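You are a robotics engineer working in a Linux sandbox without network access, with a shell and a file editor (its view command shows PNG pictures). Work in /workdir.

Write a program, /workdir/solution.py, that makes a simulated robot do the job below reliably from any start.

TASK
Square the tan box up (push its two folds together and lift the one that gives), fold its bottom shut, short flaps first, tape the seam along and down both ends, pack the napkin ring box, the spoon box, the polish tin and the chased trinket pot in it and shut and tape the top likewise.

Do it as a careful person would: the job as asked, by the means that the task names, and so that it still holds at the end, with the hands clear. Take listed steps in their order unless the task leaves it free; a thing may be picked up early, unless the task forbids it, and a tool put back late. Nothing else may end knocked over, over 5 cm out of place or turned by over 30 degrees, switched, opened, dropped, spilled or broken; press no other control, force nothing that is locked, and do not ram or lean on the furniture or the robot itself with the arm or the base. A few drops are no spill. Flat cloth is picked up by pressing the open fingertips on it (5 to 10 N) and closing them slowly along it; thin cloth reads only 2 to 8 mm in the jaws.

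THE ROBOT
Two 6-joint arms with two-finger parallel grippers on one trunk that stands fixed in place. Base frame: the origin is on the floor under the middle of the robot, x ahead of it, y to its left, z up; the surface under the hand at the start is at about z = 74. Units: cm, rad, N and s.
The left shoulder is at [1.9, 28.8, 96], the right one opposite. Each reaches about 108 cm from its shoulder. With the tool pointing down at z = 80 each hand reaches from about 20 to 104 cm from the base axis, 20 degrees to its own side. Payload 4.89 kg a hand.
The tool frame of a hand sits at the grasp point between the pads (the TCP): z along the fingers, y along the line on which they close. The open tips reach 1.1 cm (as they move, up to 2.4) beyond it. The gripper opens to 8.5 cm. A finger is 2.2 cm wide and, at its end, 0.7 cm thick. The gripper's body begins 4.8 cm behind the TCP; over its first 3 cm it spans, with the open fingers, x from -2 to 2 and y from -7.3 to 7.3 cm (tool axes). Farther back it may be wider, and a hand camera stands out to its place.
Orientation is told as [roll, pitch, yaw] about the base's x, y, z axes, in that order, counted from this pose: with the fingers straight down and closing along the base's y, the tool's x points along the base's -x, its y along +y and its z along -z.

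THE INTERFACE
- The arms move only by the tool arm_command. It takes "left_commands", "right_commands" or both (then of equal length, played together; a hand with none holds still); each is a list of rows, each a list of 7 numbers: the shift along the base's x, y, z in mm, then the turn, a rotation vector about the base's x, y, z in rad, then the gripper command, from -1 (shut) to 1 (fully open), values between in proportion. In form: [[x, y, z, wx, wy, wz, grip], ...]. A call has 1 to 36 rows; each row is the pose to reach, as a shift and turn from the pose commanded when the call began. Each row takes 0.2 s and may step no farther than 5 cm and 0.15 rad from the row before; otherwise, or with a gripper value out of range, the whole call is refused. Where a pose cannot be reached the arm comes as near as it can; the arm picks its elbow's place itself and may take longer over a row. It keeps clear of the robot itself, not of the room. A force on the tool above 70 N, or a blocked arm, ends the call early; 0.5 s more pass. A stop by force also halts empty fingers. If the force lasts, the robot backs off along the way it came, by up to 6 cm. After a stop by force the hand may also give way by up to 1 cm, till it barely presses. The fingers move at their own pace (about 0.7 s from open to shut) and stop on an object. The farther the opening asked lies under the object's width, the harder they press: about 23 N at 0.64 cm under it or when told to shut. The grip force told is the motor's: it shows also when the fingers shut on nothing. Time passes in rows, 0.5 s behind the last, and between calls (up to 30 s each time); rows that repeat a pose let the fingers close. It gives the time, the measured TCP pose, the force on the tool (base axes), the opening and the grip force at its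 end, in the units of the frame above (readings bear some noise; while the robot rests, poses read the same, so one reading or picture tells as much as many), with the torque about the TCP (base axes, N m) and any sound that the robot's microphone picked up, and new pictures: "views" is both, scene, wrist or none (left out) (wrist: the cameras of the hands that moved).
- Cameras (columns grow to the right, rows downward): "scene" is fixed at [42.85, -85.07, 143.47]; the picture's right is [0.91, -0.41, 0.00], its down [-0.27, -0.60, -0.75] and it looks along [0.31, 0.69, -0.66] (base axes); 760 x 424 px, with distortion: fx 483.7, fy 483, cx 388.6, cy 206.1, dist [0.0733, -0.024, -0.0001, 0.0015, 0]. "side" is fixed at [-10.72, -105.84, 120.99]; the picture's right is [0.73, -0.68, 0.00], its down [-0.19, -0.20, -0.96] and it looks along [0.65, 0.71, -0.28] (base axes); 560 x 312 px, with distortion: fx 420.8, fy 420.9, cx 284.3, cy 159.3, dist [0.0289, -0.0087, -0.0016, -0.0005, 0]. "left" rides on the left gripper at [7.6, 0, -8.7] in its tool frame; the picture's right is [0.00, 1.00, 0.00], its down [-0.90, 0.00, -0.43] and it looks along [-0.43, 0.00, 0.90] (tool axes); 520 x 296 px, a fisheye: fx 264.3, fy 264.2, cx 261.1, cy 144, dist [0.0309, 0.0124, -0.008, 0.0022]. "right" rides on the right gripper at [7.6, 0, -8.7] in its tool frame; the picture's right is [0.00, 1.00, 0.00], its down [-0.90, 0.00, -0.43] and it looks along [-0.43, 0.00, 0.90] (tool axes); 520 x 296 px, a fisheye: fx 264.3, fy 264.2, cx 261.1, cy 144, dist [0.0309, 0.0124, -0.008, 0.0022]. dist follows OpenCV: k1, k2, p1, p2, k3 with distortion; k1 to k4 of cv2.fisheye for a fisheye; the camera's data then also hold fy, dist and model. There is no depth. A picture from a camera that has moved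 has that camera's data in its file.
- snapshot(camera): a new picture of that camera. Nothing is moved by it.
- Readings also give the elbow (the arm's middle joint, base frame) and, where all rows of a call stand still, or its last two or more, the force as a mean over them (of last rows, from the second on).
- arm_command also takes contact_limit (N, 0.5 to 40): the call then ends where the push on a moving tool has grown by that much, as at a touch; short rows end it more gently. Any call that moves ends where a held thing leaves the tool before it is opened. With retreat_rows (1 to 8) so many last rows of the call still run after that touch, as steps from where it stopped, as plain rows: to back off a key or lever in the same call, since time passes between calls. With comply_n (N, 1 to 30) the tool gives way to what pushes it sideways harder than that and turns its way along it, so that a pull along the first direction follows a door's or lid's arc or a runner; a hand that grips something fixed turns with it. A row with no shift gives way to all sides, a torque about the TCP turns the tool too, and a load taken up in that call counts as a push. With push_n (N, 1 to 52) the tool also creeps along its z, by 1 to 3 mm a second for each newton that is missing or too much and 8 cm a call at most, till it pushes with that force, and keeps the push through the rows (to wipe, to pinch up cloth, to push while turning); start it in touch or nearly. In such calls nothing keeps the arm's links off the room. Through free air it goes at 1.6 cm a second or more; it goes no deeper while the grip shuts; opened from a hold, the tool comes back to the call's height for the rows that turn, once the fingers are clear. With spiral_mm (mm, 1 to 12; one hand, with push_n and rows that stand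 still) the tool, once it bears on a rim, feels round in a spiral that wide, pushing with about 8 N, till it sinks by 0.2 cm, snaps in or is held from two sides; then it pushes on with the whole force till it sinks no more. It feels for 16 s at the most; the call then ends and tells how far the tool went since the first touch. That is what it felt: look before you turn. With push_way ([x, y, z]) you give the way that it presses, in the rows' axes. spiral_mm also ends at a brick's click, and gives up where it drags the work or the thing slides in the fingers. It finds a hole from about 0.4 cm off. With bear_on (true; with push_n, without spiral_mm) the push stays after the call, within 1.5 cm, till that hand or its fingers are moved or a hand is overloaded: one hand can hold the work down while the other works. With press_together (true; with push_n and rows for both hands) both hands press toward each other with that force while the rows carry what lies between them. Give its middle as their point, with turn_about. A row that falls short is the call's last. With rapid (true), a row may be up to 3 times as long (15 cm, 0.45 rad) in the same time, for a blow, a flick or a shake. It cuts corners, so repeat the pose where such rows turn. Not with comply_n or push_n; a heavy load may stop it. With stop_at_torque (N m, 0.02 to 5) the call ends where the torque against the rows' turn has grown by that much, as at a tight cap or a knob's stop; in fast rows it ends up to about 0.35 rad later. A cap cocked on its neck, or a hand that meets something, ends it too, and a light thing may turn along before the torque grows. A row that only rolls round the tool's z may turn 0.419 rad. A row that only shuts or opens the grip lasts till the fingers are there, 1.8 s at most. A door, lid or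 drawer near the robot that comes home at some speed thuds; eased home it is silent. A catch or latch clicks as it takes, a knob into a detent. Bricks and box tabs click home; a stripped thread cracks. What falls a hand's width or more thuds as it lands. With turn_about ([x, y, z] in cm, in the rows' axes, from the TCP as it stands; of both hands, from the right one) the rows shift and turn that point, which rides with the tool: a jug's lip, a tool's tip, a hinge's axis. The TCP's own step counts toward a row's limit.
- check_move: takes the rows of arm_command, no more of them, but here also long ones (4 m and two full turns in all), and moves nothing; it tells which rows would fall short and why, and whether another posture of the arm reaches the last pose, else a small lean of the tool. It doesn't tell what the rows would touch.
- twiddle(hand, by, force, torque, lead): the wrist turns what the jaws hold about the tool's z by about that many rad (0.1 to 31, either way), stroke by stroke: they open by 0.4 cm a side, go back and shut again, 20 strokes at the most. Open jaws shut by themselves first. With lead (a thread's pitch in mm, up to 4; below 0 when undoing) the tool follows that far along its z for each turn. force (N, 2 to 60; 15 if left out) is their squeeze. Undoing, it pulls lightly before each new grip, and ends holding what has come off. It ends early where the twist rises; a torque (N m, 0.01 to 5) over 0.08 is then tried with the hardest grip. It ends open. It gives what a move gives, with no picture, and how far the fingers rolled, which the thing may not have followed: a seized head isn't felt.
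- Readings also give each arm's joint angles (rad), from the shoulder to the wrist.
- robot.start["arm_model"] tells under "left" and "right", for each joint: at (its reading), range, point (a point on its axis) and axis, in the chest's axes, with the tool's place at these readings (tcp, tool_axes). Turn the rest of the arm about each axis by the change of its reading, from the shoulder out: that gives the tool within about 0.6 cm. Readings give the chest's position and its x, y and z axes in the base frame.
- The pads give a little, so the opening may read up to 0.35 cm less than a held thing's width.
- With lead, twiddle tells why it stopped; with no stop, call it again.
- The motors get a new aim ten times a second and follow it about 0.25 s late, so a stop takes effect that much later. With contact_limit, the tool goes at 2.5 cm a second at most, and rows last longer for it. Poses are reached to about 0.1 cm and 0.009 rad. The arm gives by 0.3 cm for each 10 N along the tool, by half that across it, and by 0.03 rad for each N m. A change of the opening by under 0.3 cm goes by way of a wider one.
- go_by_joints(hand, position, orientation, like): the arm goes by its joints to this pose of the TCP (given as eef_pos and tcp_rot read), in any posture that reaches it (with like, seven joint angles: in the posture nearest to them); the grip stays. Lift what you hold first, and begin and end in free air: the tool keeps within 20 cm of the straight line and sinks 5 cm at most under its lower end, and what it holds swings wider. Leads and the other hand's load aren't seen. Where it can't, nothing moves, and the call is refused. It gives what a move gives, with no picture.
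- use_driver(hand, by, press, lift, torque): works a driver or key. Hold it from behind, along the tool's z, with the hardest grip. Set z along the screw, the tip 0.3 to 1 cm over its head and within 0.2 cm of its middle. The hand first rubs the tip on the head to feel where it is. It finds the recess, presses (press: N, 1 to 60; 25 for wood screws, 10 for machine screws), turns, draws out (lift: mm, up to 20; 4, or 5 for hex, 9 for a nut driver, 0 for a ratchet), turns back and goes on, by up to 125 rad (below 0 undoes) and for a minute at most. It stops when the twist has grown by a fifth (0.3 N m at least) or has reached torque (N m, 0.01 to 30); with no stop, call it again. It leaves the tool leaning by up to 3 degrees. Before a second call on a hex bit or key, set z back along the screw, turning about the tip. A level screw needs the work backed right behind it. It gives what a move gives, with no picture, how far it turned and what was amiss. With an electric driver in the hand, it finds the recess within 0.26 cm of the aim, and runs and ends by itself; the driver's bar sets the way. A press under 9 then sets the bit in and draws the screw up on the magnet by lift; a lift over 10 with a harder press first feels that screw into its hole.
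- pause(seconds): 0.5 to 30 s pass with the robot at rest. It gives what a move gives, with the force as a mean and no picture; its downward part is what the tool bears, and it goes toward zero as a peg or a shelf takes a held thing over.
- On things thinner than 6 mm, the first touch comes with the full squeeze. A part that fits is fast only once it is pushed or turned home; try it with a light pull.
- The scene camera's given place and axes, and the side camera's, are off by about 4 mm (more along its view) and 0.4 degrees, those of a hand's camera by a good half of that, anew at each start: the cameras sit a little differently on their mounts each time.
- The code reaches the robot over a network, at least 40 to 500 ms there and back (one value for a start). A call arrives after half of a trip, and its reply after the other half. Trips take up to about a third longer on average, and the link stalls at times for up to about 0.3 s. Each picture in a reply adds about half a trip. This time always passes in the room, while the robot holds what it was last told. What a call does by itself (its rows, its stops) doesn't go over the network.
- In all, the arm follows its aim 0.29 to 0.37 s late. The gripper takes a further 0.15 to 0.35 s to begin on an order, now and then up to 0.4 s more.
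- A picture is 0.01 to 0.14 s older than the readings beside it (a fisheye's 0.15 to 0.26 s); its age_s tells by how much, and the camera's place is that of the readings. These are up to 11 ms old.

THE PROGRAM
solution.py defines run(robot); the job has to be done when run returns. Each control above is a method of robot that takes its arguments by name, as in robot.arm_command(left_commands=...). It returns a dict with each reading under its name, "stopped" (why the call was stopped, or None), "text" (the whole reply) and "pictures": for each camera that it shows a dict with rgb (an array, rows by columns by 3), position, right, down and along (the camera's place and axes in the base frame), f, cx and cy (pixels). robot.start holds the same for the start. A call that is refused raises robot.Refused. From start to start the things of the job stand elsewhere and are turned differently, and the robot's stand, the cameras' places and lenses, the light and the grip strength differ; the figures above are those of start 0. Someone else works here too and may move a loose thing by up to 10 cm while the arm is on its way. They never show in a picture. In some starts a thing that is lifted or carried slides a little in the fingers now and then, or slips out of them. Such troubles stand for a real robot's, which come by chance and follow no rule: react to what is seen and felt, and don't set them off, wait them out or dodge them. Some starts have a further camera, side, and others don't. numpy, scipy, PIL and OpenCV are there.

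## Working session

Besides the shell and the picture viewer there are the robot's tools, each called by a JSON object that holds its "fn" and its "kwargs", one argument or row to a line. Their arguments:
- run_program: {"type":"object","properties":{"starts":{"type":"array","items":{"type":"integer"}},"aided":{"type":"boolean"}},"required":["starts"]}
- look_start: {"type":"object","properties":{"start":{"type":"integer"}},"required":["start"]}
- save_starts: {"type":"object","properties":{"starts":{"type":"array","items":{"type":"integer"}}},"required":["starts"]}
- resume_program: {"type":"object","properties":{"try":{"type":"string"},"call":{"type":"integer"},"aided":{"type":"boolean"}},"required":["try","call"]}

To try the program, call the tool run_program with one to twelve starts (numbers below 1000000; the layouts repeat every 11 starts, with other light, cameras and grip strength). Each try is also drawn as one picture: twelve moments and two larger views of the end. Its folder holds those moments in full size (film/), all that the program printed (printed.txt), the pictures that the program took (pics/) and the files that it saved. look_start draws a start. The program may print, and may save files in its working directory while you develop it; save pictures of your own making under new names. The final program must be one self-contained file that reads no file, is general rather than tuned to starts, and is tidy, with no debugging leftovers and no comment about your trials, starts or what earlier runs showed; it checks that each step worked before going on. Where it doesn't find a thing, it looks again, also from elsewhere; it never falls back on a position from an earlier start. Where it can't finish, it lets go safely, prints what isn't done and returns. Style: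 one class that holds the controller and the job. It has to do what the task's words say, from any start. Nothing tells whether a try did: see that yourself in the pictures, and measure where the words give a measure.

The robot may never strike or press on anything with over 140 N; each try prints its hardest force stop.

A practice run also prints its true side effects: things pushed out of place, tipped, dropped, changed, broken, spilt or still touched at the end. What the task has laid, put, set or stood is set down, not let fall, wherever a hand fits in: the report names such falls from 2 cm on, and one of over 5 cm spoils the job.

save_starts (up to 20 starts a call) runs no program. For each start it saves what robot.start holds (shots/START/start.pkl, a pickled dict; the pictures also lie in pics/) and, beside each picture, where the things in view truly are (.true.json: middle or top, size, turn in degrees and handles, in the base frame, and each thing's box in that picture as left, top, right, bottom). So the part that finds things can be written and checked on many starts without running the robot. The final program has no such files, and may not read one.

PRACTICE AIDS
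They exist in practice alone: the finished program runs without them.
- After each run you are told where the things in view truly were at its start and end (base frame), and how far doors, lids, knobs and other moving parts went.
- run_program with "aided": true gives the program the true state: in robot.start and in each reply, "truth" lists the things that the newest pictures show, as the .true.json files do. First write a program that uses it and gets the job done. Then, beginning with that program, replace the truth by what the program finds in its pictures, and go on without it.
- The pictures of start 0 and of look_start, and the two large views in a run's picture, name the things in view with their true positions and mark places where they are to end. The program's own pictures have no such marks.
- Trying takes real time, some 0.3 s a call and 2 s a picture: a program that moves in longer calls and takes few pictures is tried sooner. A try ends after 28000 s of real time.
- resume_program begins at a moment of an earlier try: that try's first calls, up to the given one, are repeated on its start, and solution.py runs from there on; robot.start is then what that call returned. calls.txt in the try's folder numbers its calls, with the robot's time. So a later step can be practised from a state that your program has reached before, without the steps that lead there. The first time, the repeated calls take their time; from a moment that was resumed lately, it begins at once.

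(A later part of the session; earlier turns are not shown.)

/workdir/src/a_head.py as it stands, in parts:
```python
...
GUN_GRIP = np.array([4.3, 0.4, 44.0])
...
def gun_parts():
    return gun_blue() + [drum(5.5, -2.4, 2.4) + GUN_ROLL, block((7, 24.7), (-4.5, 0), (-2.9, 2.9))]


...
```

```bash
cd /workdir && sed -n 420,846p src/b_job.py
```

```text
                return
            self.clear_bench()
            places = [place for place in self.drag_path() if abs(place[2] - off[2]) < 75]
            ways = [{} for _ in places]
            for hand, side in SIDE.items():
                spot = turn(Z, np.clip(off[2], -35, 35) - off[2]) @ Y * side * 10.5 - Y * HALF_WIDE + Z * 1.1
                for pitch in range(20, 61, 5):
                    axes = facing(-side * 45, pitch) @ turn(Z, -side * 90)
                    poses = [touching(axes, 0, placed([spot], place)[0]) for place in places]
                    if reaches(hand, shifted(poses[0], Z * 8), *poses):
                        break
                for way, pose in zip(ways, poses):
                    way[hand] = pose
            self.travel(raised(ways[0], 1.5))
            self.press(ways[0], 10)
            sunk = {hand: self.aim[hand].at - ways[0][hand].at for hand in SIDE}
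            self.move(*({hand: shifted(way[hand], sunk[hand]) for hand in SIDE} for way in ways), step=1.2)
            self.move(raised(self.aim, 3), step=1)
        raise RuntimeError("the carton does not slide into place")

    def wall_pusher(self, angle, squeeze=0.0):
        """The right hand's pose against the rising end wall when that stands at an angle."""
        if angle <= 90:
            tip = Y * (-10.9 - 15 * cos(angle)) + Z * (0.1 + 15 * sin(angle) - min(1.5, angle / 11.5))
        else:
            tip = Y * (-11.3 - 13.4 * cos(angle)) + Z * (0.3 + 13.4 * sin(angle))
        place = self.place[BOX]
        return Pose(placed([tip + Y * (squeeze - 1.1) + Z * tip_reach(6)], place)[0], facing(place[2] + 90), 6)

    def fold_stop(self, lean):
        """The left hand's pose against the fold that stays on the table."""
        place = self.place[BOX]
        axes = facing(place[2] - 90, lean)
        corner = placed([Y * 11.05 + Z * (0.1 + 2.2 * sin(lean))], place)[0]
        return Pose(corner - axes @ (-1.1, 0, tip_reach(6)), axes, 6)

    def open_carton(self):
        """Pushes the two folds together and lifts the one that gives."""
        for squeeze in (2.6, 3.2, 3.8):
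            wide = {LEFT: shifted(self.fold_stop(0), Y * 1.3), RIGHT: self.wall_pusher(0, -1.3)}
            self.travel(raised(wide, 2.5), hold=1)
            self.settle(*SIDE)
            if self.move(wide, step=0.4, touch=8) and max(self.aim[hand].at[2] - wide[hand].at[2] for hand in SIDE) > 0.4:
                self.draw_carton_in()
                continue
            self.move({LEFT: self.fold_stop(0), RIGHT: self.wall_pusher(0)}, step=0.4)
            self.move({RIGHT: self.wall_pusher(4, squeeze)}, step=0.15, hold=3)
            angles = (5, 6, 7, 9, 12, 15, 20, 30, 40, 50, 60, 70, 83)
            self.move(*({LEFT: self.fold_stop(np.clip((angle - 40) / 2, 0, 22)),
                         RIGHT: self.wall_pusher(angle, squeeze * min(1, 5.5 / angle))} for angle in angles), step=0.6)
            self.move(*({RIGHT: self.wall_pusher(angle)} for angle in (70, 55, 40, 25)), step=1.2)
            self.move({hand: shifted(self.aim[hand], Y * side + Z * 3) for hand, side in SIDE.items()})
            self.note(BOX, [*self.place[BOX][:3], 40])
            self.find_box()
            if self.place[BOX][3] > 25:
                return
            self.draw_carton_in()
        raise RuntimeError("the carton stays flat")

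    def square_carton(self):
        """Pins the carton by a flap and bends it past square, so that it springs back to square."""
        for _ in range(3):
            place = self.place[BOX]
            pin = touching(facing(place[2], 42), 0, placed([X * (1.8 - HALF_TUBE) - Y * 2 + Z * CARD], place)[0])
            outside = shifted(pin, Z * 2 - X * 4)
            first = max(place[3] - 15, 10)
            self.travel({LEFT: outside, RIGHT: self.wall_pusher(first, -1)})
            self.move({LEFT: shifted(pin, Z * 1.0)}, step=1.5)
            self.press({LEFT: pin}, 25)
            self.move(*({RIGHT: self.wall_pusher(angle)} for angle in np.linspace(first, 138, 20)), step=0.8, hold=4)
            self.move(*({RIGHT: self.wall_pusher(angle)} for angle in np.linspace(130, 65, 12)), step=1.5)
            self.move({LEFT: shifted(pin, Z * 1.5)}, {LEFT: outside}, step=1.2)
            self.note(BOX, [*place[:3], 85])
            self.find_box()
            if self.place[BOX][3] > 78:
                return
        raise RuntimeError("the carton does not stay square")

    # Turning the box

    def clamp(self, middle, yaw, pitches, half=11.0):
        """The way in which the open fingertips of both hands bear on the box's end walls."""
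        way = {}
        for (hand, side), pitch in zip(SIDE.items(), pitches):
            axes = turn(Z, yaw) @ turn(Y, -pitch) @ facing(-90 * side, 30)
            way[hand] = Pose(middle + turn(Z, yaw) @ Y * side * half - axes @ (-1.1, 0, tip_reach(6)), axes, 6)
        return way

    def carry_box(self, stations):
        """Clamps the box at the first of some (middle, yaw, pitches), carries it through them and lets go."""
        middle, yaw, pitches = stations[0]
        self.travel(self.clamp(middle + Z * 7, yaw, pitches, 18))
        self.move(self.clamp(middle, yaw, pitches, 13), step=1.8)
        self.move(self.clamp(middle, yaw, pitches), step=0.4, hold=3)
        squeeze = (self.force(LEFT) - self.force(RIGHT)) @ turn(Z, yaw) @ Y / 2
        if not 3 < squeeze < 35:
            self.move(self.clamp(middle, yaw, pitches, 14), step=1)
            raise RuntimeError("the hands do not get hold of the box")
        self.move(*(self.clamp(*station) for station in stations[1:-1]), step=1.5, spin=5)
        self.move(self.clamp(*stations[-1]), step=0.4, hold=1)
        middle, yaw, pitches = stations[-1]
        self.move(self.clamp(middle, yaw, pitches, 12.5), step=0.5)
        self.move(self.clamp(middle + Z * 5, yaw, np.clip(pitches, 0, 40), 17), step=2)

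    def tip_box(self, before, after):
        """Turns the box a quarter away from the robot. Before and after give its height below its middle."""
        place = self.place[BOX]
        start, end = point(place, before), point(self.bench, after)
        if not self.rim:
            start -= turn(Z, place[2]) @ Y * HALF_WIDE * cos(place[3])
        stations = [(start, place[2], (58, 58)), (start + Z * 1.5, place[2], (58, 58))]
        for angle in range(0, 91, 10):
            height = 1.5 + before * cos(angle) + after * sin(angle)
            stations.append((point(self.bench, height), 0, (58 - angle, 58 - angle)))
        self.carry_box(stations + [(end, 0, (-32, -32))])

    def stand_bottom_up(self):
        self.tip_box(HALF_WIDE + CARD / 2, HALF_TUBE)
        self.rim = HIGH_RIM
        self.note(BOX, [*self.bench, 0, 0, 0, 0, 0])
        self.find_box()

    def lay_on_side(self):
        self.tip_box(HALF_TUBE, HALF_WIDE + CARD / 2)
        self.rim = None
        self.note(BOX, [*self.bench, 90])

    def stand_top_up(self):
        self.tip_box(HALF_WIDE + CARD / 2, LOW_RIM / 2)
        self.rim = LOW_RIM
        self.note(BOX, [*self.bench, 0, 0, 0, 0, 0])
        self.find_box()

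    def swivel_box(self, yaw):
        """Sets the standing box on the bench at a yaw."""
        place, height = self.place[BOX], max(self.rim - WALL / 2, 7.5)
        stations = [(point(place + (np.r_[self.bench, place[3:]] - place) * part, height + 0.8),
                     place[2] + (yaw - place[2]) * part, (0, 30)) for part in np.linspace(0, 1, 7)]
        self.carry_box([(point(place, height), place[2], (0, 30)), *stations, (point(self.bench, height), yaw, (0, 30))])
        self.note(BOX, [*self.bench[:2], yaw, *place[3:]])
        self.find_box()

    # Folding

    def flap_pusher(self, axes, out, hinge, fold, radius):
        """The pose with shut fingertips on the outside of a flap that is folded in by an angle."""
        normal = out * cos(fold) + Z * sin(fold)
        return touching(axes, 0, hinge + radius * (Z * cos(fold) - out * sin(fold)) + 0.2 * normal, normal)

    def fold_flaps(self, out, offset, height, lean, last):
        """Folds two facing flaps in to an angle; out points from the middle of the box to the left hand's flap."""
        middle = point(self.place[BOX], height)

        def way(fold, radius):
            return {hand: self.flap_pusher(facing(-90 * side, lean), out * side, middle + out * side * offset, fold, radius)
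                    for hand, side in SIDE.items()}

        folds = np.linspace(-20, last, int(last / 8))
        stroke = [way(fold, np.interp(fold, [0, 90, 135], [5.3, 5.0, 4.5])) for fold in folds]
        self.travel(way(-25, 11))
        self.move(way(-35, 6.5), step=1.5)
        self.move(*stroke, step=0.7, hold=4)
        felt = min(np.linalg.norm(self.force(hand)) for hand in SIDE)
        self.move(*stroke[::-2][:-2], way(10, 11), step=1.8)
        if felt < 2:
            raise RuntimeError("a flap was missed")

    def fold_short_flaps(self):
        """Bends the short flaps far in, so that they spring back to about level."""
        place = self.place[BOX]
        self.fold_flaps(turn(Z, place[2]) @ Y, HALF_LONG, self.rim - 0.45, 20, 150)
        self.note(BOX, [*place[:4], 85, 85, *place[6:]])
        self.find_box()

    def fold_long_flaps(self):
        """Creases the long flaps; they spring back half way and are held down again for the tape."""
        place = self.place[BOX]
        self.fold_flaps(turn(Z, place[2]) @ X, HALF_WIDE, self.rim - 0.05, 30, 92)
        self.note(BOX, [*place[:6], 53, 53])
        self.find_box()
        if min(self.place[BOX][6:]) < 35:
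            raise RuntimeError("a long flap still stands up")

    # Taping

    def gun_pose(self, origin, axes, grip):
        """The right hand's pose that puts the gun at an origin with some axes; grip is (x, z, pitch) of the hold."""
        return Pose(origin + axes @ (grip[0], 0, grip[1]), axes @ facing(180, -grip[2]), 0)

    def see_grip(self, grip):
        """Measures how the gun sits in the right hand."""
        pose = self.measured(RIGHT)

        def shape(guess):
            axes = pose.axes @ facing(180, -guess[2]).T
            return [(part - (guess[0], 0, guess[1])) @ axes.T + pose.at for part in gun_blue()]

        view = self.view(RIGHT)
        proofs = [(view, evidence(view, "blue"))]
        grip = fit(proofs, shape, [grip], [0.4, 0.3, 3])
        if contrast(proofs, shape(grip)) < 0.5:
            raise RuntimeError("the tape gun sits askew in the fingers")
        return grip

    def take_gun(self):
        """Takes the gun by its handle, after a last look from close by."""
        def handle():
            place = self.place[GUN]
            spot = lying_gun([GUN_GRIP * (1, 0, 0) + Z * GUN_GRIP[1]], place)[0]
            poses = [Pose(spot, facing(place[2] + 180 + skew, -GUN_GRIP[2]), 4.5) for skew in (0, 4, -4, 8, -8, 12, -12)]
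            return next((pose for pose in poses if reaches(RIGHT, pose, shifted(pose, Z * 10))), poses[0])

        for _ in range(4):
            planned = handle()
            self.travel({RIGHT: shifted(planned, Z * 10, 7)}, hold=2)
            if not self.see_gun(self.look(RIGHT)):
                self.search(GUN, self.see_gun, self.overviews(RIGHT))
                continue
            pose = handle()
            if np.linalg.norm(pose.at - planned.at) > 2:
                continue
            self.move({RIGHT: shifted(pose, Z * 4.5)})
            if self.move({RIGHT: pose}, step=0.5, touch=6):
                continue
            self.move({RIGHT: pose._replace(gap=0)}, hold=3)
            if 1.7 < self.measured(RIGHT).gap < 2.8:
                self.held[RIGHT] = GUN
                self.move({RIGHT: shifted(pose, Z * 3, 0)}, step=1, hold=3)
                self.grip = self.see_grip(GUN_GRIP)
                return
            self.move({RIGHT: pose}, hold=1)
        raise RuntimeError("the fingers miss the tape gun")

    def swing_gun(self, pose):
        """Turns the gun over, high up beside the box, and takes it to a pose."""
        aside = np.array([self.bench[0] - 3, self.bench[1] - 38, TABLE + 33])
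        self.move({RIGHT: Pose(aside, self.aim[RIGHT].axes, 0)}, {RIGHT: Pose(aside, pose.axes, 0)}, {RIGHT: pose},
                  step=3.5, hold=3)

    def put_gun_back(self):
        place = self.place[GUN]
        pose = self.gun_pose(point(place, GUN_HEIGHT), turn(Z, place[2]), self.grip)
        if self.aim[RIGHT].at[2] > pose.at[2] + 6:
            self.swing_gun(shifted(pose, Z * 8))
        self.move({RIGHT: shifted(pose, Z * 2.5)}, step=2)
        self.move({RIGHT: pose}, step=0.4, touch=8)
        del self.held[RIGHT]
        self.move({RIGHT: self.aim[RIGHT]._replace(gap=5)}, hold=2)
        self.move({RIGHT: shifted(self.aim[RIGHT], Z * 8)}, step=2.5)

    def tape(self):
        """Runs the gun up one end, along the seam and down the other, while the left hand holds the flaps shut."""
        self.take_gun()
        place = self.place[BOX]
        top, along = point(place, self.rim + 0.05), turn(Z, place[2]) @ Y
        near, far = top - along * 11.15, top + along * 11.15

        def roller(spot, slope, lean, force, lift=0.0):
            """The way with the roller pressed on a spot; slope is -90 on the first end, 0 on top, 90 on the other."""
            normal = Z * cos(slope) + along * sin(slope)
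            ahead, up = -Z * cos(lean) - along * sin(lean), Z * sin(lean) - along * cos(lean)
            axes = np.column_stack([ahead, up, np.cross(ahead, up)])
            lever = np.cross(axes @ (GUN_ROLLER - X * self.grip[0]), normal) @ axes[:, 2]
            centre = spot + normal * (ROLLER_RADIUS + lift - force * (0.03 + 0.0003 * lever ** 2))
            return {RIGHT: self.gun_pose(centre - axes @ GUN_ROLLER, axes, self.grip)}

        def roll(stations, slope, force):
            """Rolls through (spot, lean) stations and keeps the roller's force on the way."""
            for spot, lean in stations:
                self.move(roller(spot, slope, lean, force), step=0.5, hold=2)
                felt = (self.force(RIGHT) - weight) @ (Z * cos(slope) + along * sin(slope))
                force += np.clip(ROLLER_FORCE - felt, -10, 6) * 0.8
            return force

        start = near - Z * TAPE_TAIL
        self.swing_gun(roller(start, -90, 0, 0, 4)[RIGHT])
        self.grip = self.see_grip(self.grip)
        self.settle(RIGHT)
        weight = self.force(RIGHT)
        straddle = touching(facing(place[2] - 90, 45), 6.5, top + along * 7)
        self.travel({LEFT: shifted(straddle, Z * 7)})
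        self.move({LEFT: shifted(straddle, Z * 0.5)}, step=0.8)
        self.press({LEFT: straddle}, 22)
        self.move(roller(start, -90, 0, 0, 1.5), step=1, hold=1)
        if not self.move(roller(start, -90, 0, 0, -1.8), step=0.25, touch=2.5):
            raise RuntimeError("the roller does not meet the box")
        self.heard = ""
        self.press({LEFT: straddle}, 22)
        force = roll([(start, 0), (start, 0), (near - Z * 3, 0), (near - Z * 0.8, 0)], -90, ROLLER_FORCE)
        self.move(*(roller(near, slope, 0, np.interp(slope, [-90, 0], [force, ROLLER_FORCE + 2]))
                    for slope in range(-90, 1, 15)), step=0.4)
        force = roll([(near + along * 1.5, 2), (top - along * 6, 8), (top - along * 3, 15)], 0, ROLLER_FORCE + 2)
        beside = touching(facing(place[2] - 156, 50), 0, top + turn(Z, place[2]) @ X * 5.8)
        self.move({LEFT: shifted(straddle, Z * 0.2, OPEN)}, {LEFT: shifted(straddle, Z * 5, OPEN)}, step=1)
        self.move({LEFT: shifted(beside, Z * 5 + along * 3)}, {LEFT: shifted(beside, Z)})
        self.press({LEFT: beside}, 22)
        force = roll([(top + along * s, 15 + (s + 3) * 3.2) for s in (-3, 1, 5, 9)], 0, force)
        self.move(*(roller(far, slope, 60 + slope / 18, np.interp(slope, [0, 90], [force, ROLLER_FORCE + 2]))
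                    for slope in range(0, 91, 15)), step=0.4)
        end = far - Z * TAPE_TAIL
        force = roll([(far - Z * 0.7, 65), (far - Z * 1.5, 65), (far - Z * 3, 65), (end, 65)], 90, ROLLER_FORCE + 2)
        for lean in (55, 46, 40, 36, 32, 28):
            if "snap" not in self.heard:
                force = roll([(end, lean)], 90, force)
        self.move({RIGHT: shifted(self.aim[RIGHT], along * 3)}, step=0.7)
        self.move({RIGHT: shifted(self.aim[RIGHT], along * 2 + Z * 12)}, step=2.5)
        self.move({LEFT: shifted(beside, Z * 3)}, step=1)
        self.note(BOX, [*place[:3], 0, 90, 90, 90, 90])
        self.move({LEFT: shifted(beside, Z * 8 + Y * 10)})
        self.put_gun_back()
        self.find_box()

    # Packing

    def in_box(self, across, along, yaw=0.0):
        """The place at an offset from the middle of the box."""
        place = self.place[BOX]
        return np.array([*placed([X * across + Y * along], place)[0][:2], place[2] + yaw])

    def box_walls(self):
        """The walls and open flaps around the room in the box, as thick solids."""
        long, wide, top = HALF_LONG - CARD / 2, HALF_WIDE - CARD / 2, LOW_RIM + FLAP
        walls = [block((wide, wide + 8), (-20, 20), (0, top)), block((-20, 20), (long, long + 8), (0, top))]
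        return placed(walls + [wall * (-1, -1, 1) for wall in walls], self.place[BOX])

    def berth(self, name):
        """The place in the box and the grip there that leave most room around an item and the hand."""
        pitch = PACKING_PITCH[name]
        if name not in ROUND:
            return self.in_box(0, 0, -90), (0, pitch, 0)
        solids = faces(self.box_walls() + [part for other in self.packed for part in self.shape[other]])

        def room(place):
            pose = shifted(self.grip_pose(name, place, 0, pitch, 0), Z * FLOOR, SIZE[name][1] + 0.6)
            points = np.vstack(carried([hand_skin(round(pose.gap, 1))], pose) + placed([drum(2.7, 1.5, 3)], place))
            return clearance(points, solids) if reaches(LEFT, pose, shifted(pose, Z * 21)) else -np.inf

        places = [self.in_box(across, end * along, end * 90 + skew) for end in (1, -1) for along in (7.1, 7.4, 7.7)
                  for across in (-0.2, 0, 0.2) for skew in range(-20, 21, 5)]
        return max(places, key=room), (0, pitch, 0)

    def look_into_box(self, name, near):
        """Checks from above that an item lies in the box, and notes where."""
        place = self.place[BOX]
        ways = [{LEFT: lookout(placed([np.array([0, back, 45])], place)[0], place[2] - 90, pitch)}
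                for back, pitch in ((0, -15), (4, -10))]
        self.search(name, lambda views: self.see_item(name, views, near), ways)

    def shove(self, name, side):
        """Pushes an item from the middle of the box to its far (1) or near (-1) wall with the shut fingers."""
        _, width, height = SIZE[name]

        def way(across, level):
            axes = facing(self.place[BOX][2] - 90, -8, side * across * 4.6)
            return {LEFT: touching(axes, 0, point(self.in_box(side * across, 0), FLOOR + level))}

        behind, home, low = -width / 2 - 1.35, HALF_WIDE - CARD / 2 - width - 0.7, height * 0.35
        self.move({LEFT: way(0, height + 1.2)[LEFT]._replace(gap=self.aim[LEFT].gap)}, step=1.2)
        self.move(way(0, height + 1.2), hold=2)
        self.move(way(behind, height + 1.0), step=1, spin=4)
        if self.move(way(behind, low), step=0.5, touch=5):
            raise RuntimeError(f"the fingers do not get behind the {name}")
        self.move(*(way(across, low) for across in np.linspace(behind, home, 8)), step=0.5, hold=1)
        self.move(way(home - 1, low), way(0, height + 1.2), step=1, spin=4)
        return self.in_box(side * (home + 0.7 + width / 2), 0, -90)

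    def pack(self, name):
        grip = self.pick(name, True)
        place, grip = self.berth(name)
        pose = shifted(self.grip_pose(name, place, *grip), Z * FLOOR, 0)
        self.travel({LEFT: shifted(pose, Z * 20.5)}, step=3.5, hold=1)
        self.check_hold()
        self.settle(LEFT)
        self.set_down(pose)
        self.packed.append(name)
        if name not in ROUND:
            place = self.shove(name, 1 if name == SPOON else -1)
        self.note(name, place)
        self.move({LEFT: self.aim[LEFT]._replace(at=np.r_[self.aim[LEFT].at[:2], TABLE + LOW_RIM + FLAP + 4])}, step=2)
        self.look_into_box(name, place)
        self.find_box()

    # The job

    def steps(self):
        closing = [("fold the short flaps of the {}", self.fold_short_flaps),
                   ("turn the box for taping the {}", lambda: self.swivel_box(45)),
                   ("fold the long flaps of the {}", self.fold_long_flaps),
                   ("tape the {}", self.tape)]
        return [("find the things", self.survey),
                ("make room", self.clear_bench),
                ("draw the carton in", self.draw_carton_in),
                ("open the carton", self.open_carton),
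                ("square the carton up", self.square_carton),
                ("stand it bottom up", self.stand_bottom_up),
                *((text.format("bottom"), step) for text, step in closing),
                ("lay the box on its side", self.lay_on_side),
                ("stand it top up", self.stand_top_up),
                *((f"pack the {name}", partial(self.pack, name)) for name in (SPOON, NAPKIN, TIN, POT)),
                *((text.format("top"), step) for text, step in closing)]

    def back_off(self):
        """Puts down what the hands hold and takes them up and out of the way."""
        if RIGHT in self.held:
            self.move({RIGHT: shifted(self.aim[RIGHT], Z * 8)}, step=1.5)
        self.travel({LEFT: self.overviews(LEFT)[0][LEFT]._replace(gap=self.aim[LEFT].gap)}, step=2.5)
        if RIGHT in self.held:
            self.put_gun_back()
        self.travel({RIGHT: self.overviews(RIGHT)[0][RIGHT]}, step=2.5)

    def attempt(self, step):
        step()

    def run(self):
        steps = self.steps()
        while steps:
            try:
                self.attempt(steps[0][1])
            except (RuntimeError, self.robot.Refused) as trouble:
                print(f"Stopped, because {trouble}. Not done: {', '.join(text for text, _ in steps)}.")
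                return
            steps.pop(0)
        print("The box is packed, and taped at the bottom and the top.")


def run(robot):
    Packer(robot).run()
```

```bash
cd /workdir && cat src/c_dev.py; echo ------; cat dev/build.py; echo ------; cat dev/dry.py; echo -----; cat dev/last.sh; cat dev/mont.py; cat dev/lay.py; cat dev/tp.py
```

```text
# ---- dev ----
import os, sys, pickle, time, traceback, inspect
np.set_printoptions(precision=2, suppress=True, linewidth=250)
def log(*a):
    with open('log.txt', 'a') as f: print(*a, file=f)
def where():
    return '/'.join(f.function for f in inspect.stack(0)[::-1] if f.function not in ('run','attempt','<module>','<lambda>','<listcomp>','move','view','where','look','go','_run_code','_run_module_as_main','search','match','note','call'))
class Spy:
    def __init__(s, robot): s.r=robot; s.start=robot.start; s.Refused=robot.Refused; s.n=CALL0; s.T={}
    def __getattr__(s, name):
        def call(**k):
            s.last=getattr(s.r,name)(**k); s.n+=1; return s.last
        return call
class Dev(Packer):
    def __init__(s, robot):
        super().__init__(Spy(robot)); s.pics={}
    def move(s,*w,**k):
        try: return super().move(*w,**k)
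        finally:
            r=s.reading; hs=[h for h in SIDE if any(h in x for x in w)]
            log(f"{s.robot.n} [{r['time']:.0f}] {where()}",*[f"{h[0]} {s.measured(h).at.round(1)} F{s.force(h).round(0).astype(int)} g{r[h+'_finger_gap']:.1f}" for h in hs],*[l[:150] for l in r['text'].split('\n')[1:] if not l.startswith(('left_','right_','chest','left joints','right joints'))])
    def view(s,h):
        v=super().view(h); r=s.robot.last; n=f'v{s.robot.n:03d}_{h}'
        s.robot.T={t['name']:t for t in r.get('truth') or []}
        pickle.dump(dict(r=r,where=where(),pose=tuple(s.measured(h)),wood=s.wood[h],place=dict(s.place),rim=s.rim,packed=list(s.packed)),open(n+'.pkl','wb'))
        s.pics[id(v.free)]=(n,np.uint8(straightened(r['pictures'][h])[0][...,::-1]).copy(),v); cv2.imwrite(n+'.png',s.pics[id(v.free)][1])
        return v
    def draw(s,proofs,parts,ok=True):
        for v,_ in proofs:
            n,im,_=s.pics[id(v.free)]; cv2.drawContours(im,cv2.findContours(outline(v,parts),cv2.RETR_LIST,cv2.CHAIN_APPROX_NONE)[0],-1,(0,255,255) if ok else (0,0,255),1); cv2.imwrite(n+'.png',im)
    def match(s,name,proofs,shape,guesses,steps,least=.55):
        p=fit(proofs,shape,guesses,steps); c=contrast(proofs,shape(p)); s.draw(proofs,shape(p),c>least)
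        T=s.robot.T; t=T.get('blue '+name if name==GUN else name); tr=''
        if t and name!=BOX: tr=f"TRUE {(t['handles'][0] if name==GUN else t['centre'])} {t['yaw']} {t['tilt']}"
        if name==BOX and T:
            W={k.split()[2] if k!=BOX else 'front':np.array(v['centre']) for k,v in T.items() if k==BOX or k.endswith('wall')}
            mid=[(W[a]+W[b])/2 for a,b in(('front','back'),('left','right')) if a in W and b in W]
            tr=f"TRUE {mid[0] if mid and s.rim else W.get('front',W)} {t and t['yaw']+90} "+' '.join(k[8:].replace(' flap','').replace(' bottom','B').replace(' top','T').replace(' wall','W')+'=%g'%v['now'] for k,v in sorted(T.items()) if 'now' in v and abs(v['now'])>.5 and 'back wall' not in k)
        log(f'   SEE {name} {p} c={c:.2f}',tr)
        if c>least: s.note(name,p)
        return c>least
    def see_grip(s,g):
        g=super().see_grip(g); pose=s.measured(RIGHT); axes=pose.axes@facing(180,-g[2]).T; v=list(s.pics.values())[-1][2]
        s.draw([(v,0)],[(q-(g[0],0,g[1]))@axes.T+pose.at for q in gun_blue()]); t=s.robot.T.get('blue tape gun')
        log('   GRIP',g,*([axes.T@(np.array(x)-pose.at)+(g[0],0,g[1]) for x in (t['handles'][0],t['centre'])] if t else [])); return g
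    def steps(s):
        def go(i,text,f):
            st={k:v for k,v in s.__dict__.items() if k not in('robot','reading','pics')}; st['aim']={h:tuple(p) for h,p in s.aim.items()}
            if not os.path.exists(f'state{i}.pkl'): pickle.dump((s.robot.n,st),open(f'state{i}.pkl','wb'))
            log(f'=== step {i} {text} (call {s.robot.n}) {time.strftime("%H:%M:%S")}')
            try: f()
            except RuntimeError as e: log('!!! TROUBLE',e); raise
        S=super().steps()
        return [(t,partial(go,i,t,f if i<STOP else lambda:0)) for i,(t,f) in enumerate(S)][FIRST:STOP+1]
def run(robot):
    global CALL0
    CALL0=0
    if STATE: CALL0,st=pickle.load(open(STATE,'rb'))
    d=Dev(robot)
    if STATE: d.__dict__.update(st); d.aim={h:Pose(*p) for h,p in d.aim.items()}
    d.run()
------
"""build.py [final] | [stop] | [stop run step]"""
import sys,pickle,glob
a=sys.argv[1:]; s=open('/workdir/src/a_head.py').read()+open('/workdir/src/b_job.py').read()
if a[:1]!=['final']:
    stop=int(a[0]) if a else 99; st=None; first=0
    if len(a)>1:
        first=int(a[2]); st=glob.glob(f'/workdir/runs/{a[1]}*/state{first}.pkl')[0]; print('resume',st,'call',pickle.load(open(st,'rb'))[0])
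    s+=open('/workdir/src/c_dev.py').read()+f'STOP,FIRST,STATE={stop},{first},{st!r}\n'
open('/workdir/solution.py','w').write(s)
------
import sys,glob,pickle,inspect,time; sys.path[:0]=['/workdir']
import lib, numpy as np
G={}; exec(open('/workdir/src/a_head.py').read()+open('/workdir/src/b_job.py').read(),G); globals().update({k:v for k,v in G.items() if k[0]!='_'})
stack=lambda:[f.function for f in inspect.stack(0)]
class Fake:
    class Refused(Exception): pass
    def __init__(s,k):
        s.k=k; s.start=pickle.load(open(f'/workdir/shots/{k}/start.pkl','rb')); s.r=dict(s.start,stopped=None,text=''); s.t=0; s.seen=set()
    def snapshot(s,camera): return pickle.load(open(glob.glob(f'/workdir/runs/022_start{s.k}/v*survey_{camera}.pkl')[0],'rb'))
    def arm_command(s,contact_limit=None,**c):
        P={h:s.job.measured(h) for h in SIDE}; st=stack(); n=len(list(c.values())[0]); s.t+=n*.2+.8; worst={}
        solids={k:faces(v) for k,v in s.job.shape.items() if k in(LEAFLET,GUN,*SIZE) and k not in s.job.held.values()}
        for i in range(n):
            Q=dict(P)
            for h in SIDE:
                if h+'_commands' in c: r=np.array(c[h+'_commands'][i]); Q[h]=Pose(P[h].at+r[:3]/10,Rotation.from_rotvec(r[3:6]).as_matrix()@P[h].axes,(r[6]+1)*4.25)
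            cl=lib.clear(Q)
            for h in SIDE:
                for k,v in solids.items():
                    if not({'set_down','take_gun','put_gun_back','shove'}&set(st) or st[3]=='pick') or k==LEAFLET: cl[h[0]+'~'+k[:4]]=clearance(carried([hand_skin(round(Q[h].gap,1))],Q[h])[0],v)+1.3
            for k,v in cl.items():
                if v<worst.get(k,(99,))[0]: worst[k]=v,Q
        for k,(v,q) in worst.items():
            w='/'.join(f for f in st[3:8][::-1] if f not in('attempt','run','<module>'))
            if v<(.03 if 'lim' in k else 1.5) and (k,w) not in s.seen: s.seen.add((k,w)); print(f'   WARN {k} {v:.2f} {w}',*[q[h].at.round(0) for h in SIDE if k[0]==h[0] or k=='arms'])
        for h,p in Q.items():
            g=p.gap
            if g<.1 and (h in s.job.held or 'pick' in st or 'take_gun' in st): g=4 if h==LEFT else 2.2
            s.r=dict(s.r,**{h+'_eef_pos':p.at,h+'_tcp_rot':Rotation.from_matrix(p.axes@DOWN).as_euler('xyz'),h+'_finger_gap':g})
        return s.r
class Dry(Packer):
    def move(s,*w,**k):
        r=super().move(*w,**k); return r or (k.get('touch')==2.5)
    def force(s,h):
        f=stack()[1:3]
        return np.array([0,10.*SIDE[h],0]) if 'carry_box' in f else np.array([0,0,20.]) if {'press','fold_flaps'}&set(f) else np.zeros(3) if 'roll' not in f else (lambda L:(Z*cos(L['slope'])+L['along']*sin(L['slope']))*6)(inspect.stack(0)[1].frame.f_locals)
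    def look(s,*h): return super().look(*h) if s.bench is None else []
    def see_grip(s,g): return g
    def see_box(s,v): return True
    def see_gun(s,v): return super().see_gun(v) if v else True
    def see_item(s,n,v,near=None): return super().see_item(n,v) if v else True
    def see_flat_carton(s,v):
        if v: return super().see_flat_carton(v)
        s.nf=getattr(s,'nf',0)+1
        if s.nf>1: s.note(BOX,[*s.bench,2])
        return True
    def park(s,n): p=s.place[n]; t=time.time(); super().park(n); print('  park',n,p.round(0),'->',s.place[n].round(0),s.g,'%.1fs'%(time.time()-t))
    def pick(s,*a): s.g=super().pick(*a); return s.g
    def attempt(s,f): f()
for k in map(int,sys.argv[1:]):
    r=Fake(k); r.job=j=Dry(r); print('start',k); j.run(); print('  bench',j.bench,'leaflet',j.place.get(LEAFLET),'time',round(r.t))
-----
#!/bin/bash
# usage: last.sh cols width [glob]
d=$(ls -d /workdir/runs/* | tail -1); echo $d; date
python3 /workdir/dev/mont.py /workdir/dev/m.png ${1:-3} ${2:-560} $d/${3:-v*}.png
cat $d/log.txt
import sys, cv2, numpy as np
def mont(files, out, cols=3, w=None, labels=None):
    ims=[cv2.imread(f) if isinstance(f,str) else f for f in files]
    w=w or ims[0].shape[1]
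    ims=[cv2.resize(i,(w,int(i.shape[0]*w/i.shape[1])),interpolation=cv2.INTER_CUBIC) for i in ims]
    h=max(i.shape[0] for i in ims)
    rows=(len(ims)+cols-1)//cols
    M=np.zeros((rows*h,cols*w,3),np.uint8)
    for k,i in enumerate(ims):
        r,c=divmod(k,cols); M[r*h:r*h+i.shape[0],c*w:c*w+w]=i
        l=labels[k] if labels else (files[k][-28:] if isinstance(files[k],str) else str(k))
        cv2.putText(M,l,(c*w+3,r*h+12),0,0.4,(0,255,255),1)
    cv2.imwrite(out,M)
if __name__=='__main__':
    mont(sys.argv[4:],sys.argv[1],int(sys.argv[2]),int(sys.argv[3]))
import sys; sys.path.insert(0,'/workdir')
from lib import *
import glob
def truth(k):
    T={}
    for f in glob.glob(f'/workdir/shots/{k}/pics/*.true.json'):
        j=json.load(open(f)); j=j if isinstance(j,list) else j.get('things',j)
        for t in j: T[t['name']]=t
    return T
if __name__=='__main__':
  ims=[]
  for k in range(20):
    T=truth(k); im=np.full((300,560,3),255,np.uint8)
    P=lambda p:(int((55-p[1])*4),int((120-p[0])*4))
    for x in (60,80,100): cv2.line(im,P((x,55)),P((x,-85)),(220,220,220))
    for y in (-60,-40,-20,0,20,40): cv2.line(im,P((40,y)),P((120,y)),(220,220,220) if y else (120,120,120))
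    def rect(c,yaw,a,b,col):
        R=rot(Z,yaw); cv2.polylines(im,[np.array([P(A(*c)+R@A(i*a/2,j*b/2,0)) for i,j in((1,1),(1,-1),(-1,-1),(-1,1))])],True,col,2)
    for n,t in T.items():
        if n=='tan box back wall': rect(A(*t['centre'])-rot(Z,T['tan box']['yaw'])@X*7.5,T['tan box']['yaw'],37,26.2,(60,130,180)) if 'tan box' in T else 0
        if n in('napkin ring box','spoon box','blue tape gun'): rect(t['centre'],t['yaw'],*t['size'][:2],(0,0,160) if 'nap' in n else (200,80,0))
        if n in('polish tin','chased trinket pot'): cv2.circle(im,P(t['centre']),11,(0,160,0) if 'tin' in n else (90,90,90),2)
    cv2.putText(im,str(k),(5,20),0,.7,(0,0,0),2); ims.append(im)
  o=[0,11,1,12,2,13,3,14,4,15,5,16,6,17,7,18,8,19,9,10]
  cv2.imwrite('/workdir/dev/m.png',cv2.resize(np.vstack([np.hstack([ims[i] for i in o[r*4:r*4+4]]) for r in range(5)]),None,fx=.8,fy=.8,interpolation=cv2.INTER_AREA))
import sys,glob,pickle,time; sys.path[:0]=['/workdir/src','/workdir/dev','/workdir']
import lay
from mont import mont
from a_head import *
np.set_printoptions(precision=2,suppress=True,linewidth=200)
def mkview(pic,ref,h):
    rgb,valid=straightened(pic); L=np.log(rgb+3); tint=np.dstack([L[...,0]-L[...,1],L[...,2]-L[...,1],L.mean(2)])
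    ax=np.column_stack([pic[k] for k in('right','down','along')]); v=View(pic['position'],ax,None,None,valid)
    if h not in ref:
        P=level(0)[40:100:2,70:250:2]; S=sample(v,tint,P)[sample(v,valid,P)>.99]; m=np.median(S,0)
        for _ in range(4): m=np.median(S[np.hypot(*(S-m)[:,:2].T)<.06],0)
        ref[h]=m
    R=ax@np.column_stack([[0,1,0],[-.9028,0,-.43],[-.43,0,.9028]]).T
    free=valid&~outline(v,carried(hand_parts(8.5)[:6],Pose(pic['position']-R@CAMERA,R,8.5)),5)
    return View(pic['position'],ax,colour_classes(tint-ref[h]),tint[...,2],free),np.uint8(rgb[...,::-1]*(.6+.4*free[...,None])).copy()
def draw(im,v,parts): cv2.drawContours(im,cv2.findContours(outline(v,parts),cv2.RETR_LIST,cv2.CHAIN_APPROX_NONE)[0],-1,(0,255,255),1)
def spot(V,col,h,r0,r1,hid):
    a=sum(sample(v,evidence(v,col,hid),level(h)) for v in V); n=sum(sample(v,v.free,level(h)) for v in V); m=np.float32(np.clip(a/np.maximum(n,1),0,1))
    s=disc_mean(m,0,r0)-disc_mean(m,r1,r1+1.5); i=np.unravel_index(s.argmax(),s.shape); return GRID[i],s[i]
if __name__=='__main__':
  ims=[]
  for k in range(11):
    t0=time.time(); fs=sorted(glob.glob(f'runs/022_start{k}/v*.pkl')); rs=[pickle.load(open(f,'rb')) for f in fs]; T={**lay.truth(k+11),**lay.truth(k),**{t['name']:t for r in rs for t in r['truth']}}
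    ref={}; W=[mkview(p,ref,h) for r in rs for h,p in r['pictures'].items()]; V=[w[0] for w in W[:2]]; S={}; out=f'{k} '
    hid=lambda n='':[p for m,s in S.items() if m!=n for p in s]; pr=lambda V,c,n='':[(v,evidence(v,c,hid(n))) for v in V]
    c,s=spot(V,'orange',5,6,9,[]); sh=lambda p:lying_gun(gun_blue(),p); P=pr(V[1:],'blue')
    g=fit(P,sh,[[*(c-(turn(Z,a)@GUN_ROLL)[:2]),a] for a in range(-180,180,20)],[1,1,5]); S[GUN]=lying_gun(gun_parts(),g); out+=f'gun {s:.2f} {contrast(P,sh(g)):.2f} '
    if 'blue tape gun' in T: t=T['blue tape gun']; out+=str(turn(Z,-g[2])@(g-[*t['handles'][0][:2],t['yaw']]))
    c,s=spot(V,'card',1,13,24,hid()); P=pr(V,'card')
    b=fit(P,tube_shape,[[*(c+(turn(Z,a)@Y*7.6)[:2]),a,2] for a in range(-75,90,30)],[2,2,8,0]); S[BOX]=tube_shape(b); y=T['tan box inside']['yaw']+90
    out+=f" box {s:.2f} {contrast(P,S[BOX]):.2f} {b[:3]-[*(np.array(T['tan box back wall']['centre'])+turn(Z,y)@Y*15)[:2],y]}"
    c,s=spot(V,'paper',3,8,25,hid()); P=pr(V,'paper'); sh=lambda p:placed([leaflet_parts()[0][[0,1,4,5]]],p)
    l=fit([(v,np.where(p<0,p*.3,p)) for v,p in P],sh,[[*c,0]],[3,3,5]); S[LEAFLET]=placed(leaflet_parts(),l); out+=f' leaf {s:.2f} {contrast(P,sh(l)):.2f} {l}\n'
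    if 'leaflet' in T: print(T['leaflet'])
    G={}
    for n,c0,c1 in((NAPKIN,'red','red'),(SPOON,'blue','blue'),(TIN,'tin','tin'),(POT,'metal','metal')):
        c,s=spot(V[:1],c0,SIZE[n][2]*.75,SIZE[n][0]/2-.4,SIZE[n][0]/2+1.5,hid()); P=pr(V[:1],c1); sh=lambda p:placed(item_face(n),p)
        G[n]=fit(P,sh,[[*c,a] for a in((0,) if n in ROUND else (0,45,90,135))],[1,1,0 if n in ROUND else 15]),c1,s; S[n]=placed(item_parts(n),G[n][0]); G[n]+=(contrast(P,sh(G[n][0])),)
    for n,(p,c1,s,q) in G.items():
        def err(p): e=p-[*T[n]['centre'][:2],T[n]['yaw']]; e[2]=(e[2]+90)%180-90; return e[:2 if n in ROUND else 3]
        out+=f'  {n[:3]} {s:.1f} {q:.1f} {err(p)}'
        for f,(v,im) in zip(fs,W):
            if n.split()[0] in f:
                P=pr([v],c1,n); sh=lambda p:placed(item_face(n),p); p2=fit(P,sh,[p],[1,1,0 if n in ROUND else 8]); out+=f' {contrast(P,sh(p2)):.1f} {err(p2)}'
    print(out,'%.1fs'%(time.time()-t0))
    for v,im in W[:2]:
        for s in S.values(): draw(im,v,s)
        if k in(1,8): ims.append(im)
  mont(ims,'dev/m.png',2,900)
```

```bash
cd /workdir && sed -i 's/return gun_blue() + \[drum(5.5/return gun_blue()[:1] + [drum(5.5/' src/a_head.py && sed -i 's/        self.rim = None\n        self.packed = \[\]/X/' src/b_job.py && python3 - <<'E'
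s=open('src/b_job.py').read()
s=s.replace("        self.rim = None\n        self.packed = []\n","        self.rim = None\n        self.grip = GUN_GRIP\n        self.packed = []\n",1)
open('src/b_job.py','w').write(s)
E
nproc; time (for k in 0 1 2 3 4 5 6 7 8 9 10; do (python3 dev/dry.py $k > /tmp/dry$k.txt 2>&1 &) ; done; sleep 100); head -c 1500 /tmp/dry{0,1,2,3,4,5,6,7,8,9,10}.txt
```

```text
2
==> /tmp/dry0.txt <==
start 0
   WARN l~chas -0.25 park/park/pick/pick/move [86. 14. 77.]
   WARN l~chas 1.34 clear_bench/park/park/move [86. 18. 78.]
  park chased trinket pot [86. 14.  0.] -> [86. 18.  0.] (340, 0, 0) 2.4s
   WARN l~spoo 0.38 park/park/pick/pick/move [86. -4. 77.]
   WARN l~spoo 1.47 clear_bench/park/park/move [82. 28. 78.]
  park spoon box [86. -4. 63.] -> [82. 28. 33.] (0, 0, -8) 1.8s
   WARN l~napk -0.45 park/park/pick/pick/move [66. -5. 78.]
   WARN l~napk 1.40 clear_bench/park/park/move [64. 20. 79.]
  park napkin ring box [66. -5. 69.] -> [64. 20. 69.] (180, 0, 0) 1.4s
Stopped, because the fingers do not bear on the card. Not done: draw the carton in, open the carton, square the carton up, stand it bottom up, fold the short flaps of the bottom, turn the box for taping the bottom, fold the long flaps of the bottom, tape the bottom, lay the box on its side, stand it top up, pack the spoon box, pack the napkin ring box, pack the polish tin, pack the chased trinket pot, fold the short flaps of the top, turn the box for taping the top, fold the long flaps of the top, tape the top.
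  bench [73. -7.  0.] leaflet [115.82 -19.75  -1.3 ] time 82

==> /tmp/dry1.txt <==
start 1
   WARN l~napk -0.56 park/park/pick/pick/move [99. 14. 79.]
  park napkin ring box [100.  14.  73.] -> [92. 26. 73.] (0, 0, -15) 2.3s
   WARN l~spoo 0.89 park/park/pick/pick/move [88. 10. 77.]
  park spoon box [88. 10. 90.] -> [80. 22. 90.] (180, 0, 0) 2.1s
   WARN l~poli 0.45 park/park/pick/pick/move [73. 10. 77.]
   WARN l~poli 1.34 clear_bench/park/park/move [70. 32. 78.]
  park polish tin [73. 10.  0.] -> [70. 32.  0.] (340, 0, 0) 1.5s
Stopped, because the fingers do not bear on the card. Not done: draw the carton in, open the carton, square the carton up, stand it bottom up, fold the short flaps of the bottom, turn the box for taping the bottom, fold the long flaps of the bottom, tape the bottom, lay the box on its side, stand it top up, pack the spoon box, pack the napkin ring box, pack the polish tin, pack the chased trinket pot, fold the short flaps of the top, turn the box for taping the top, fold the long flaps of the top, tape the top.
  bench [74. -7.  0.] leaflet [111.78 -16.05 -13.14] time 81

==> /tmp/dry2.txt <==
start 2
   WARN l~napk -0.84 park/park/pick/pick/move [97. 17. 78.]
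   WARN l~napk 1.40 clear_bench/park/park/move [92. 18. 80.]
  park napkin ring box [ 97.  17. 166.] -> [ 92.  18. 136.] (180, 10, 0) 2.0s
   WARN l~chas -0.25 park/park/pick/pick/move [65. 13. 77.]
   WARN l~chas 1.34 clear_bench/park/park/move [64. 18. 78.]
  park chased trinket pot [65. 13.  0.] -> [64. 18.  0.] (340, 0, 0) 2.1s
   WARN l~spoo 0.89 park/park/pick/pick/move [78. 10. 77.]
  park spoon box [78. 10. 75.] -> [72. 28. 75.] (0, 0, 0) 1.9s
Stopped, because the fingers do not bear on the card. Not done: draw the carton in, open the carton, square the carton up, stand it bottom up, fold the short flaps of the bottom, turn the box for taping the bottom, fold the long flaps of the bottom, tape the bottom, lay the box on its side, stand it top up, pack the spoon box, pack the napkin ring box, pack the polish tin, pack the chased trinket pot, fold the short flaps of the top, turn the box for taping the top, fold the long flaps of the top, tape the top.
  bench [73. -7.  0.] leaflet [108.03 -14.23   6.66] time 77

==> /tmp/dry3.txt <==
start 3
   WARN l~spoo 0.89 park/park/pick/pick/move [92. 17. 77.]
  park spoon box [ 92.  17. -82.] -> [ 92.  28. -82.] (0, 0, 0) 2.4s
   WARN l~poli 0.45 park/park/pick/pick/move [69. 10. 77.]
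   WARN l~poli 1.34 clear_bench/park/park/move [70. 30. 78.]
  park polish tin [69. 10.  0.] -> [70. 30.  0.] (340, 0, 0) 1.9s
Stopped, because the fingers do not bear on the card. Not done: draw the carton in, open the carton, square the carton up, stand it bottom up, fold the short flaps of the bottom, turn the box for taping the bottom, fold the long flaps of the bottom, tape the bottom, lay the box on its side, stand it top up, pack the spoon box, pack the napkin ring box, pack the polish tin, pack the chased trinket pot, fold the short flaps of the top, turn the box for taping the top, fold the long flaps of the top, tape the top.
  bench [74. -7.  0.] leaflet [118.88 -15.78   4.46] time 56

==> /tmp/dry4.txt <==
start 4
   WARN l~poli 0.45 park/park/pick/pick/move [65.  3. 77.]
   WARN l~poli 1.34 clear_bench/park/park/move [88. 18. 78.]
  park polish tin [65.  3.  0.] -> [88. 18.  0.] (340, 0, 0) 2.0s
Stopped, because the fingers do not bear on the card. Not done: draw the carton in, open the carton, square the carton up, stand it bottom up, fold the short flaps of the bottom, turn the box for taping the bottom, fold the long flaps of the bottom, tape the bottom, lay the box on its side, stand it top up, pack the spoon box, pack the napkin ring box, pack the polish tin, pack the chased trinket pot, fold the short flaps of the top, turn the box for taping the top, fold the long flaps of the top, tape the top.
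  bench [73. -7.  0.] leaflet [111.56 -15.05   3.82] time 36

==> /tmp/dry5.txt <==
start 5
   WARN l~chas -0.25 park/park/pick/pick/move [71. 13. 77.]
   WARN l~chas 1.34 clear_bench/park/park/move [70. 18. 78.]
  park chased trinket pot [71. 13.  0.] -> [70. 18.  0.] (340, 0, 0) 2.5s
   WARN l~spoo 0.89 park/park/pick/pick/move [79. 11. 77.]
  park spoon box [79. 11. 90.] -> [80. 20. 90.] (180, 0, 0) 1.8s
   WARN l~napk -0.58 park/park/pick/pick/move [94.  6. 78.]
   WARN l~napk 1.40 clear_bench/park/park/move [92. 13. 80.]
  park napkin ring box [ 94.   5. 107.] -> [ 92.  12. 107.] (180, 20, 0) 1.3s
   WARN l~poli 0.45 park/park/pick/pick/move [61. -2. 77.]
   WARN l~poli 1.34 clear_bench/park/park/move [64. 26. 78.]
  park polish tin [61. -2.  0.] -> [64. 26.  0.] (340, 0, 0) 0.7s
Stopped, because the fingers do not bear on the card. Not done: draw the carton in, open the carton, square the carton up, stand it bottom up, fold the short flaps of the bottom, turn the box for taping the bottom, fold the long flaps of the bottom, tape the bottom, lay the box on its side, stand it top up, pack the spoon box, pack the napkin ring box, pack the polish tin, pack the chased trinket pot, fold the short flaps of the top, turn the box for taping the top, fold the long flaps of the top, tape the top.
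  bench [73. -7.  0.] leaflet [115.25 -16.9    1.29] time 95

==> /tmp/dry6.txt <==
start 6
   WARN l~poli 0.45 park/park/pick/pick/move [72. 17. 77.]
   WARN l~poli 1.34 clear_bench/park/park/move [74. 24. 78.]
  park polish tin [72. 17.  0.] -> [74. 24.  0.] (340, 0, 0) 1.9s
   WARN l~napk -0.48 park/park/pick/pick/move [101.  14.  78.]
   WARN l~napk 1.40 clear_bench/park/park/move [91. 19. 79.]
  park napkin ring box [101.  13. -41.] -> [ 92.  18. -41.] (0, 25, 0) 1.7s
   WARN l~spoo 0.89 park/park/pick/pick/move [82. 13. 77.]
  park spoon box [ 82.  13. 100.] -> [ 82.  32. 100.] (180, 0, 0) 1.8s
Stopped, because the fingers do not bear on the card. Not done: draw the carton in, open the carton, square the carton up, stand it bottom up, fold the short flaps of the bottom, turn the box for taping the bottom, fold the long flaps of the bottom, tape the bottom, lay the box on its side, stand it top up, pack the spoon box, pack the napkin ring box, pack the polish tin, pack the chased trinket pot, fold the short flaps of the top, turn the box for taping the top, fold the long flaps of the top, tape the top.
  bench [73.   -2.59  0.  ] leaflet [115.05 -18.4    5.82] time 75

==> /tmp/dry7.txt <==
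start 7
   WARN l~poli 0.45 park/park/pick/pick/move [75. 17. 77.]
   WARN l~poli 1.35 clear_bench/park/park/move [74. 18. 78.]
  park polish tin [75. 17.  0.] -> [74. 18.  0.] (0, 0, 0) 2.4s
Stopped, because the fingers do not bear on the card. Not done: draw the carton in, open the carton, square the carton up, stand it bottom up, fold the short flaps of the bottom, turn the box for taping the bottom, fold the long flaps of the bottom, tape the bottom, lay the box on its side, stand it top up, pack the spoon box, pack the napkin ring box, pack the polish tin, pack the chased trinket pot, fold the short flaps of the top, turn the box for taping the top, fold the long flaps of the top, tape the top.
  bench [73.   -5.44  0.  ] leaflet [113.66 -10.05  -0.41] time 34

==> /tmp/dry8.txt <==
start 8
   WARN l~spoo 0.89 park/park/pick/pick/move [89.  6. 77.]
  park spoon box [ 89.   6. 161.] -> [ 88.  16. 161.] (180, 0, 0) 2.2s
   WARN l~poli 0.45 park/park/pick/pick/move [71.  4. 77.]
   WARN l~poli 1.34 clear_bench/park/park/move [72. 18. 78.]
  park polish tin [71.  4.  0.] -> [72. 18.  0.] (340, 0, 0) 1.9s
Stopped, because there is no way to take the napkin ring box. Not done: make room, draw the carton in, open the carton, square the carton up, stand it bottom up, fold the short flaps of the bottom, turn the box for taping the bottom, fold the long flaps of the bottom, tape the bottom, lay the box on its side, stand it top up, pack the spoon box, pack the napkin ring box, pack the polish tin, pack the chased trinket pot, fold the short flaps of the top, turn the box for taping the top, fold the long flaps of the top, tape the top.
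  bench [74. -7.  0.] leaflet [108.05 -34.6   -0.05] time 44

==> /tmp/dry9.txt <==
start 9
   WARN l~napk -0.88 park/park/pick/pick/move [92.  5. 79.]
   WARN l~napk 1.16 clear_bench/park/park/move [92. 18. 80.]
  park napkin ring box [93.  5. 70.] -> [92. 18. 40.] (0, 0, -8) 2.0s
   WARN l~chas -0.25 park/park/pick/pick/move [72.  2. 77.]
   WARN l~chas 1.34 clear_bench/park/park/move [68. 18. 78.]
  park chased trinket pot [72.  2.  0.] -> [68. 18.  0.] (280, 0, 0) 2.0s
Stopped, because the fingers do not bear on the card. Not done: draw the carton in, open the carton, square the carton up, stand it bottom up, fold the short flaps of the bottom, turn the box for taping the bottom, fold the long flaps of the bottom, tape the bottom, lay the box on its side, stand it top up, pack the spoon box, pack the napkin ring box, pack the polish tin, pack the chased trinket pot, fold the short flaps of the top, turn the box for taping the top, fold the long flaps of the top, tape the top.
  bench [74. -7.  0.] leaflet [119.07 -20.29  -2.11] time 58

==> /tmp/dry10.txt <==
start 10
   WARN l~spoo 0.89 park/park/pick/pick/move [79. 12. 77.]
  park spoon box [ 79.  12. 178.] -> [ 74.  16. 178.] (180, 0, 0) 1.8s
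Stopped, because the fingers do not bear on the card. Not done: draw the carton in, open the carton, square the carton up, stand it bottom up, fold the short flaps of the bottom, turn the box for taping the bottom, fold the long flaps of the bottom, tape the bottom, lay the box on its side, stand it top up, pack the spoon box, pack the napkin ring box, pack the polish tin, pack the chased trinket pot, fold the short flaps of the top, turn the box for taping the top, fold the long flaps of the top, tape the top.
  bench [74. -7.  0.] leaflet [121.27 -16.66  -2.76] time 35
real	1m40.077s
user	0m0.012s
sys	0m0.002s
```

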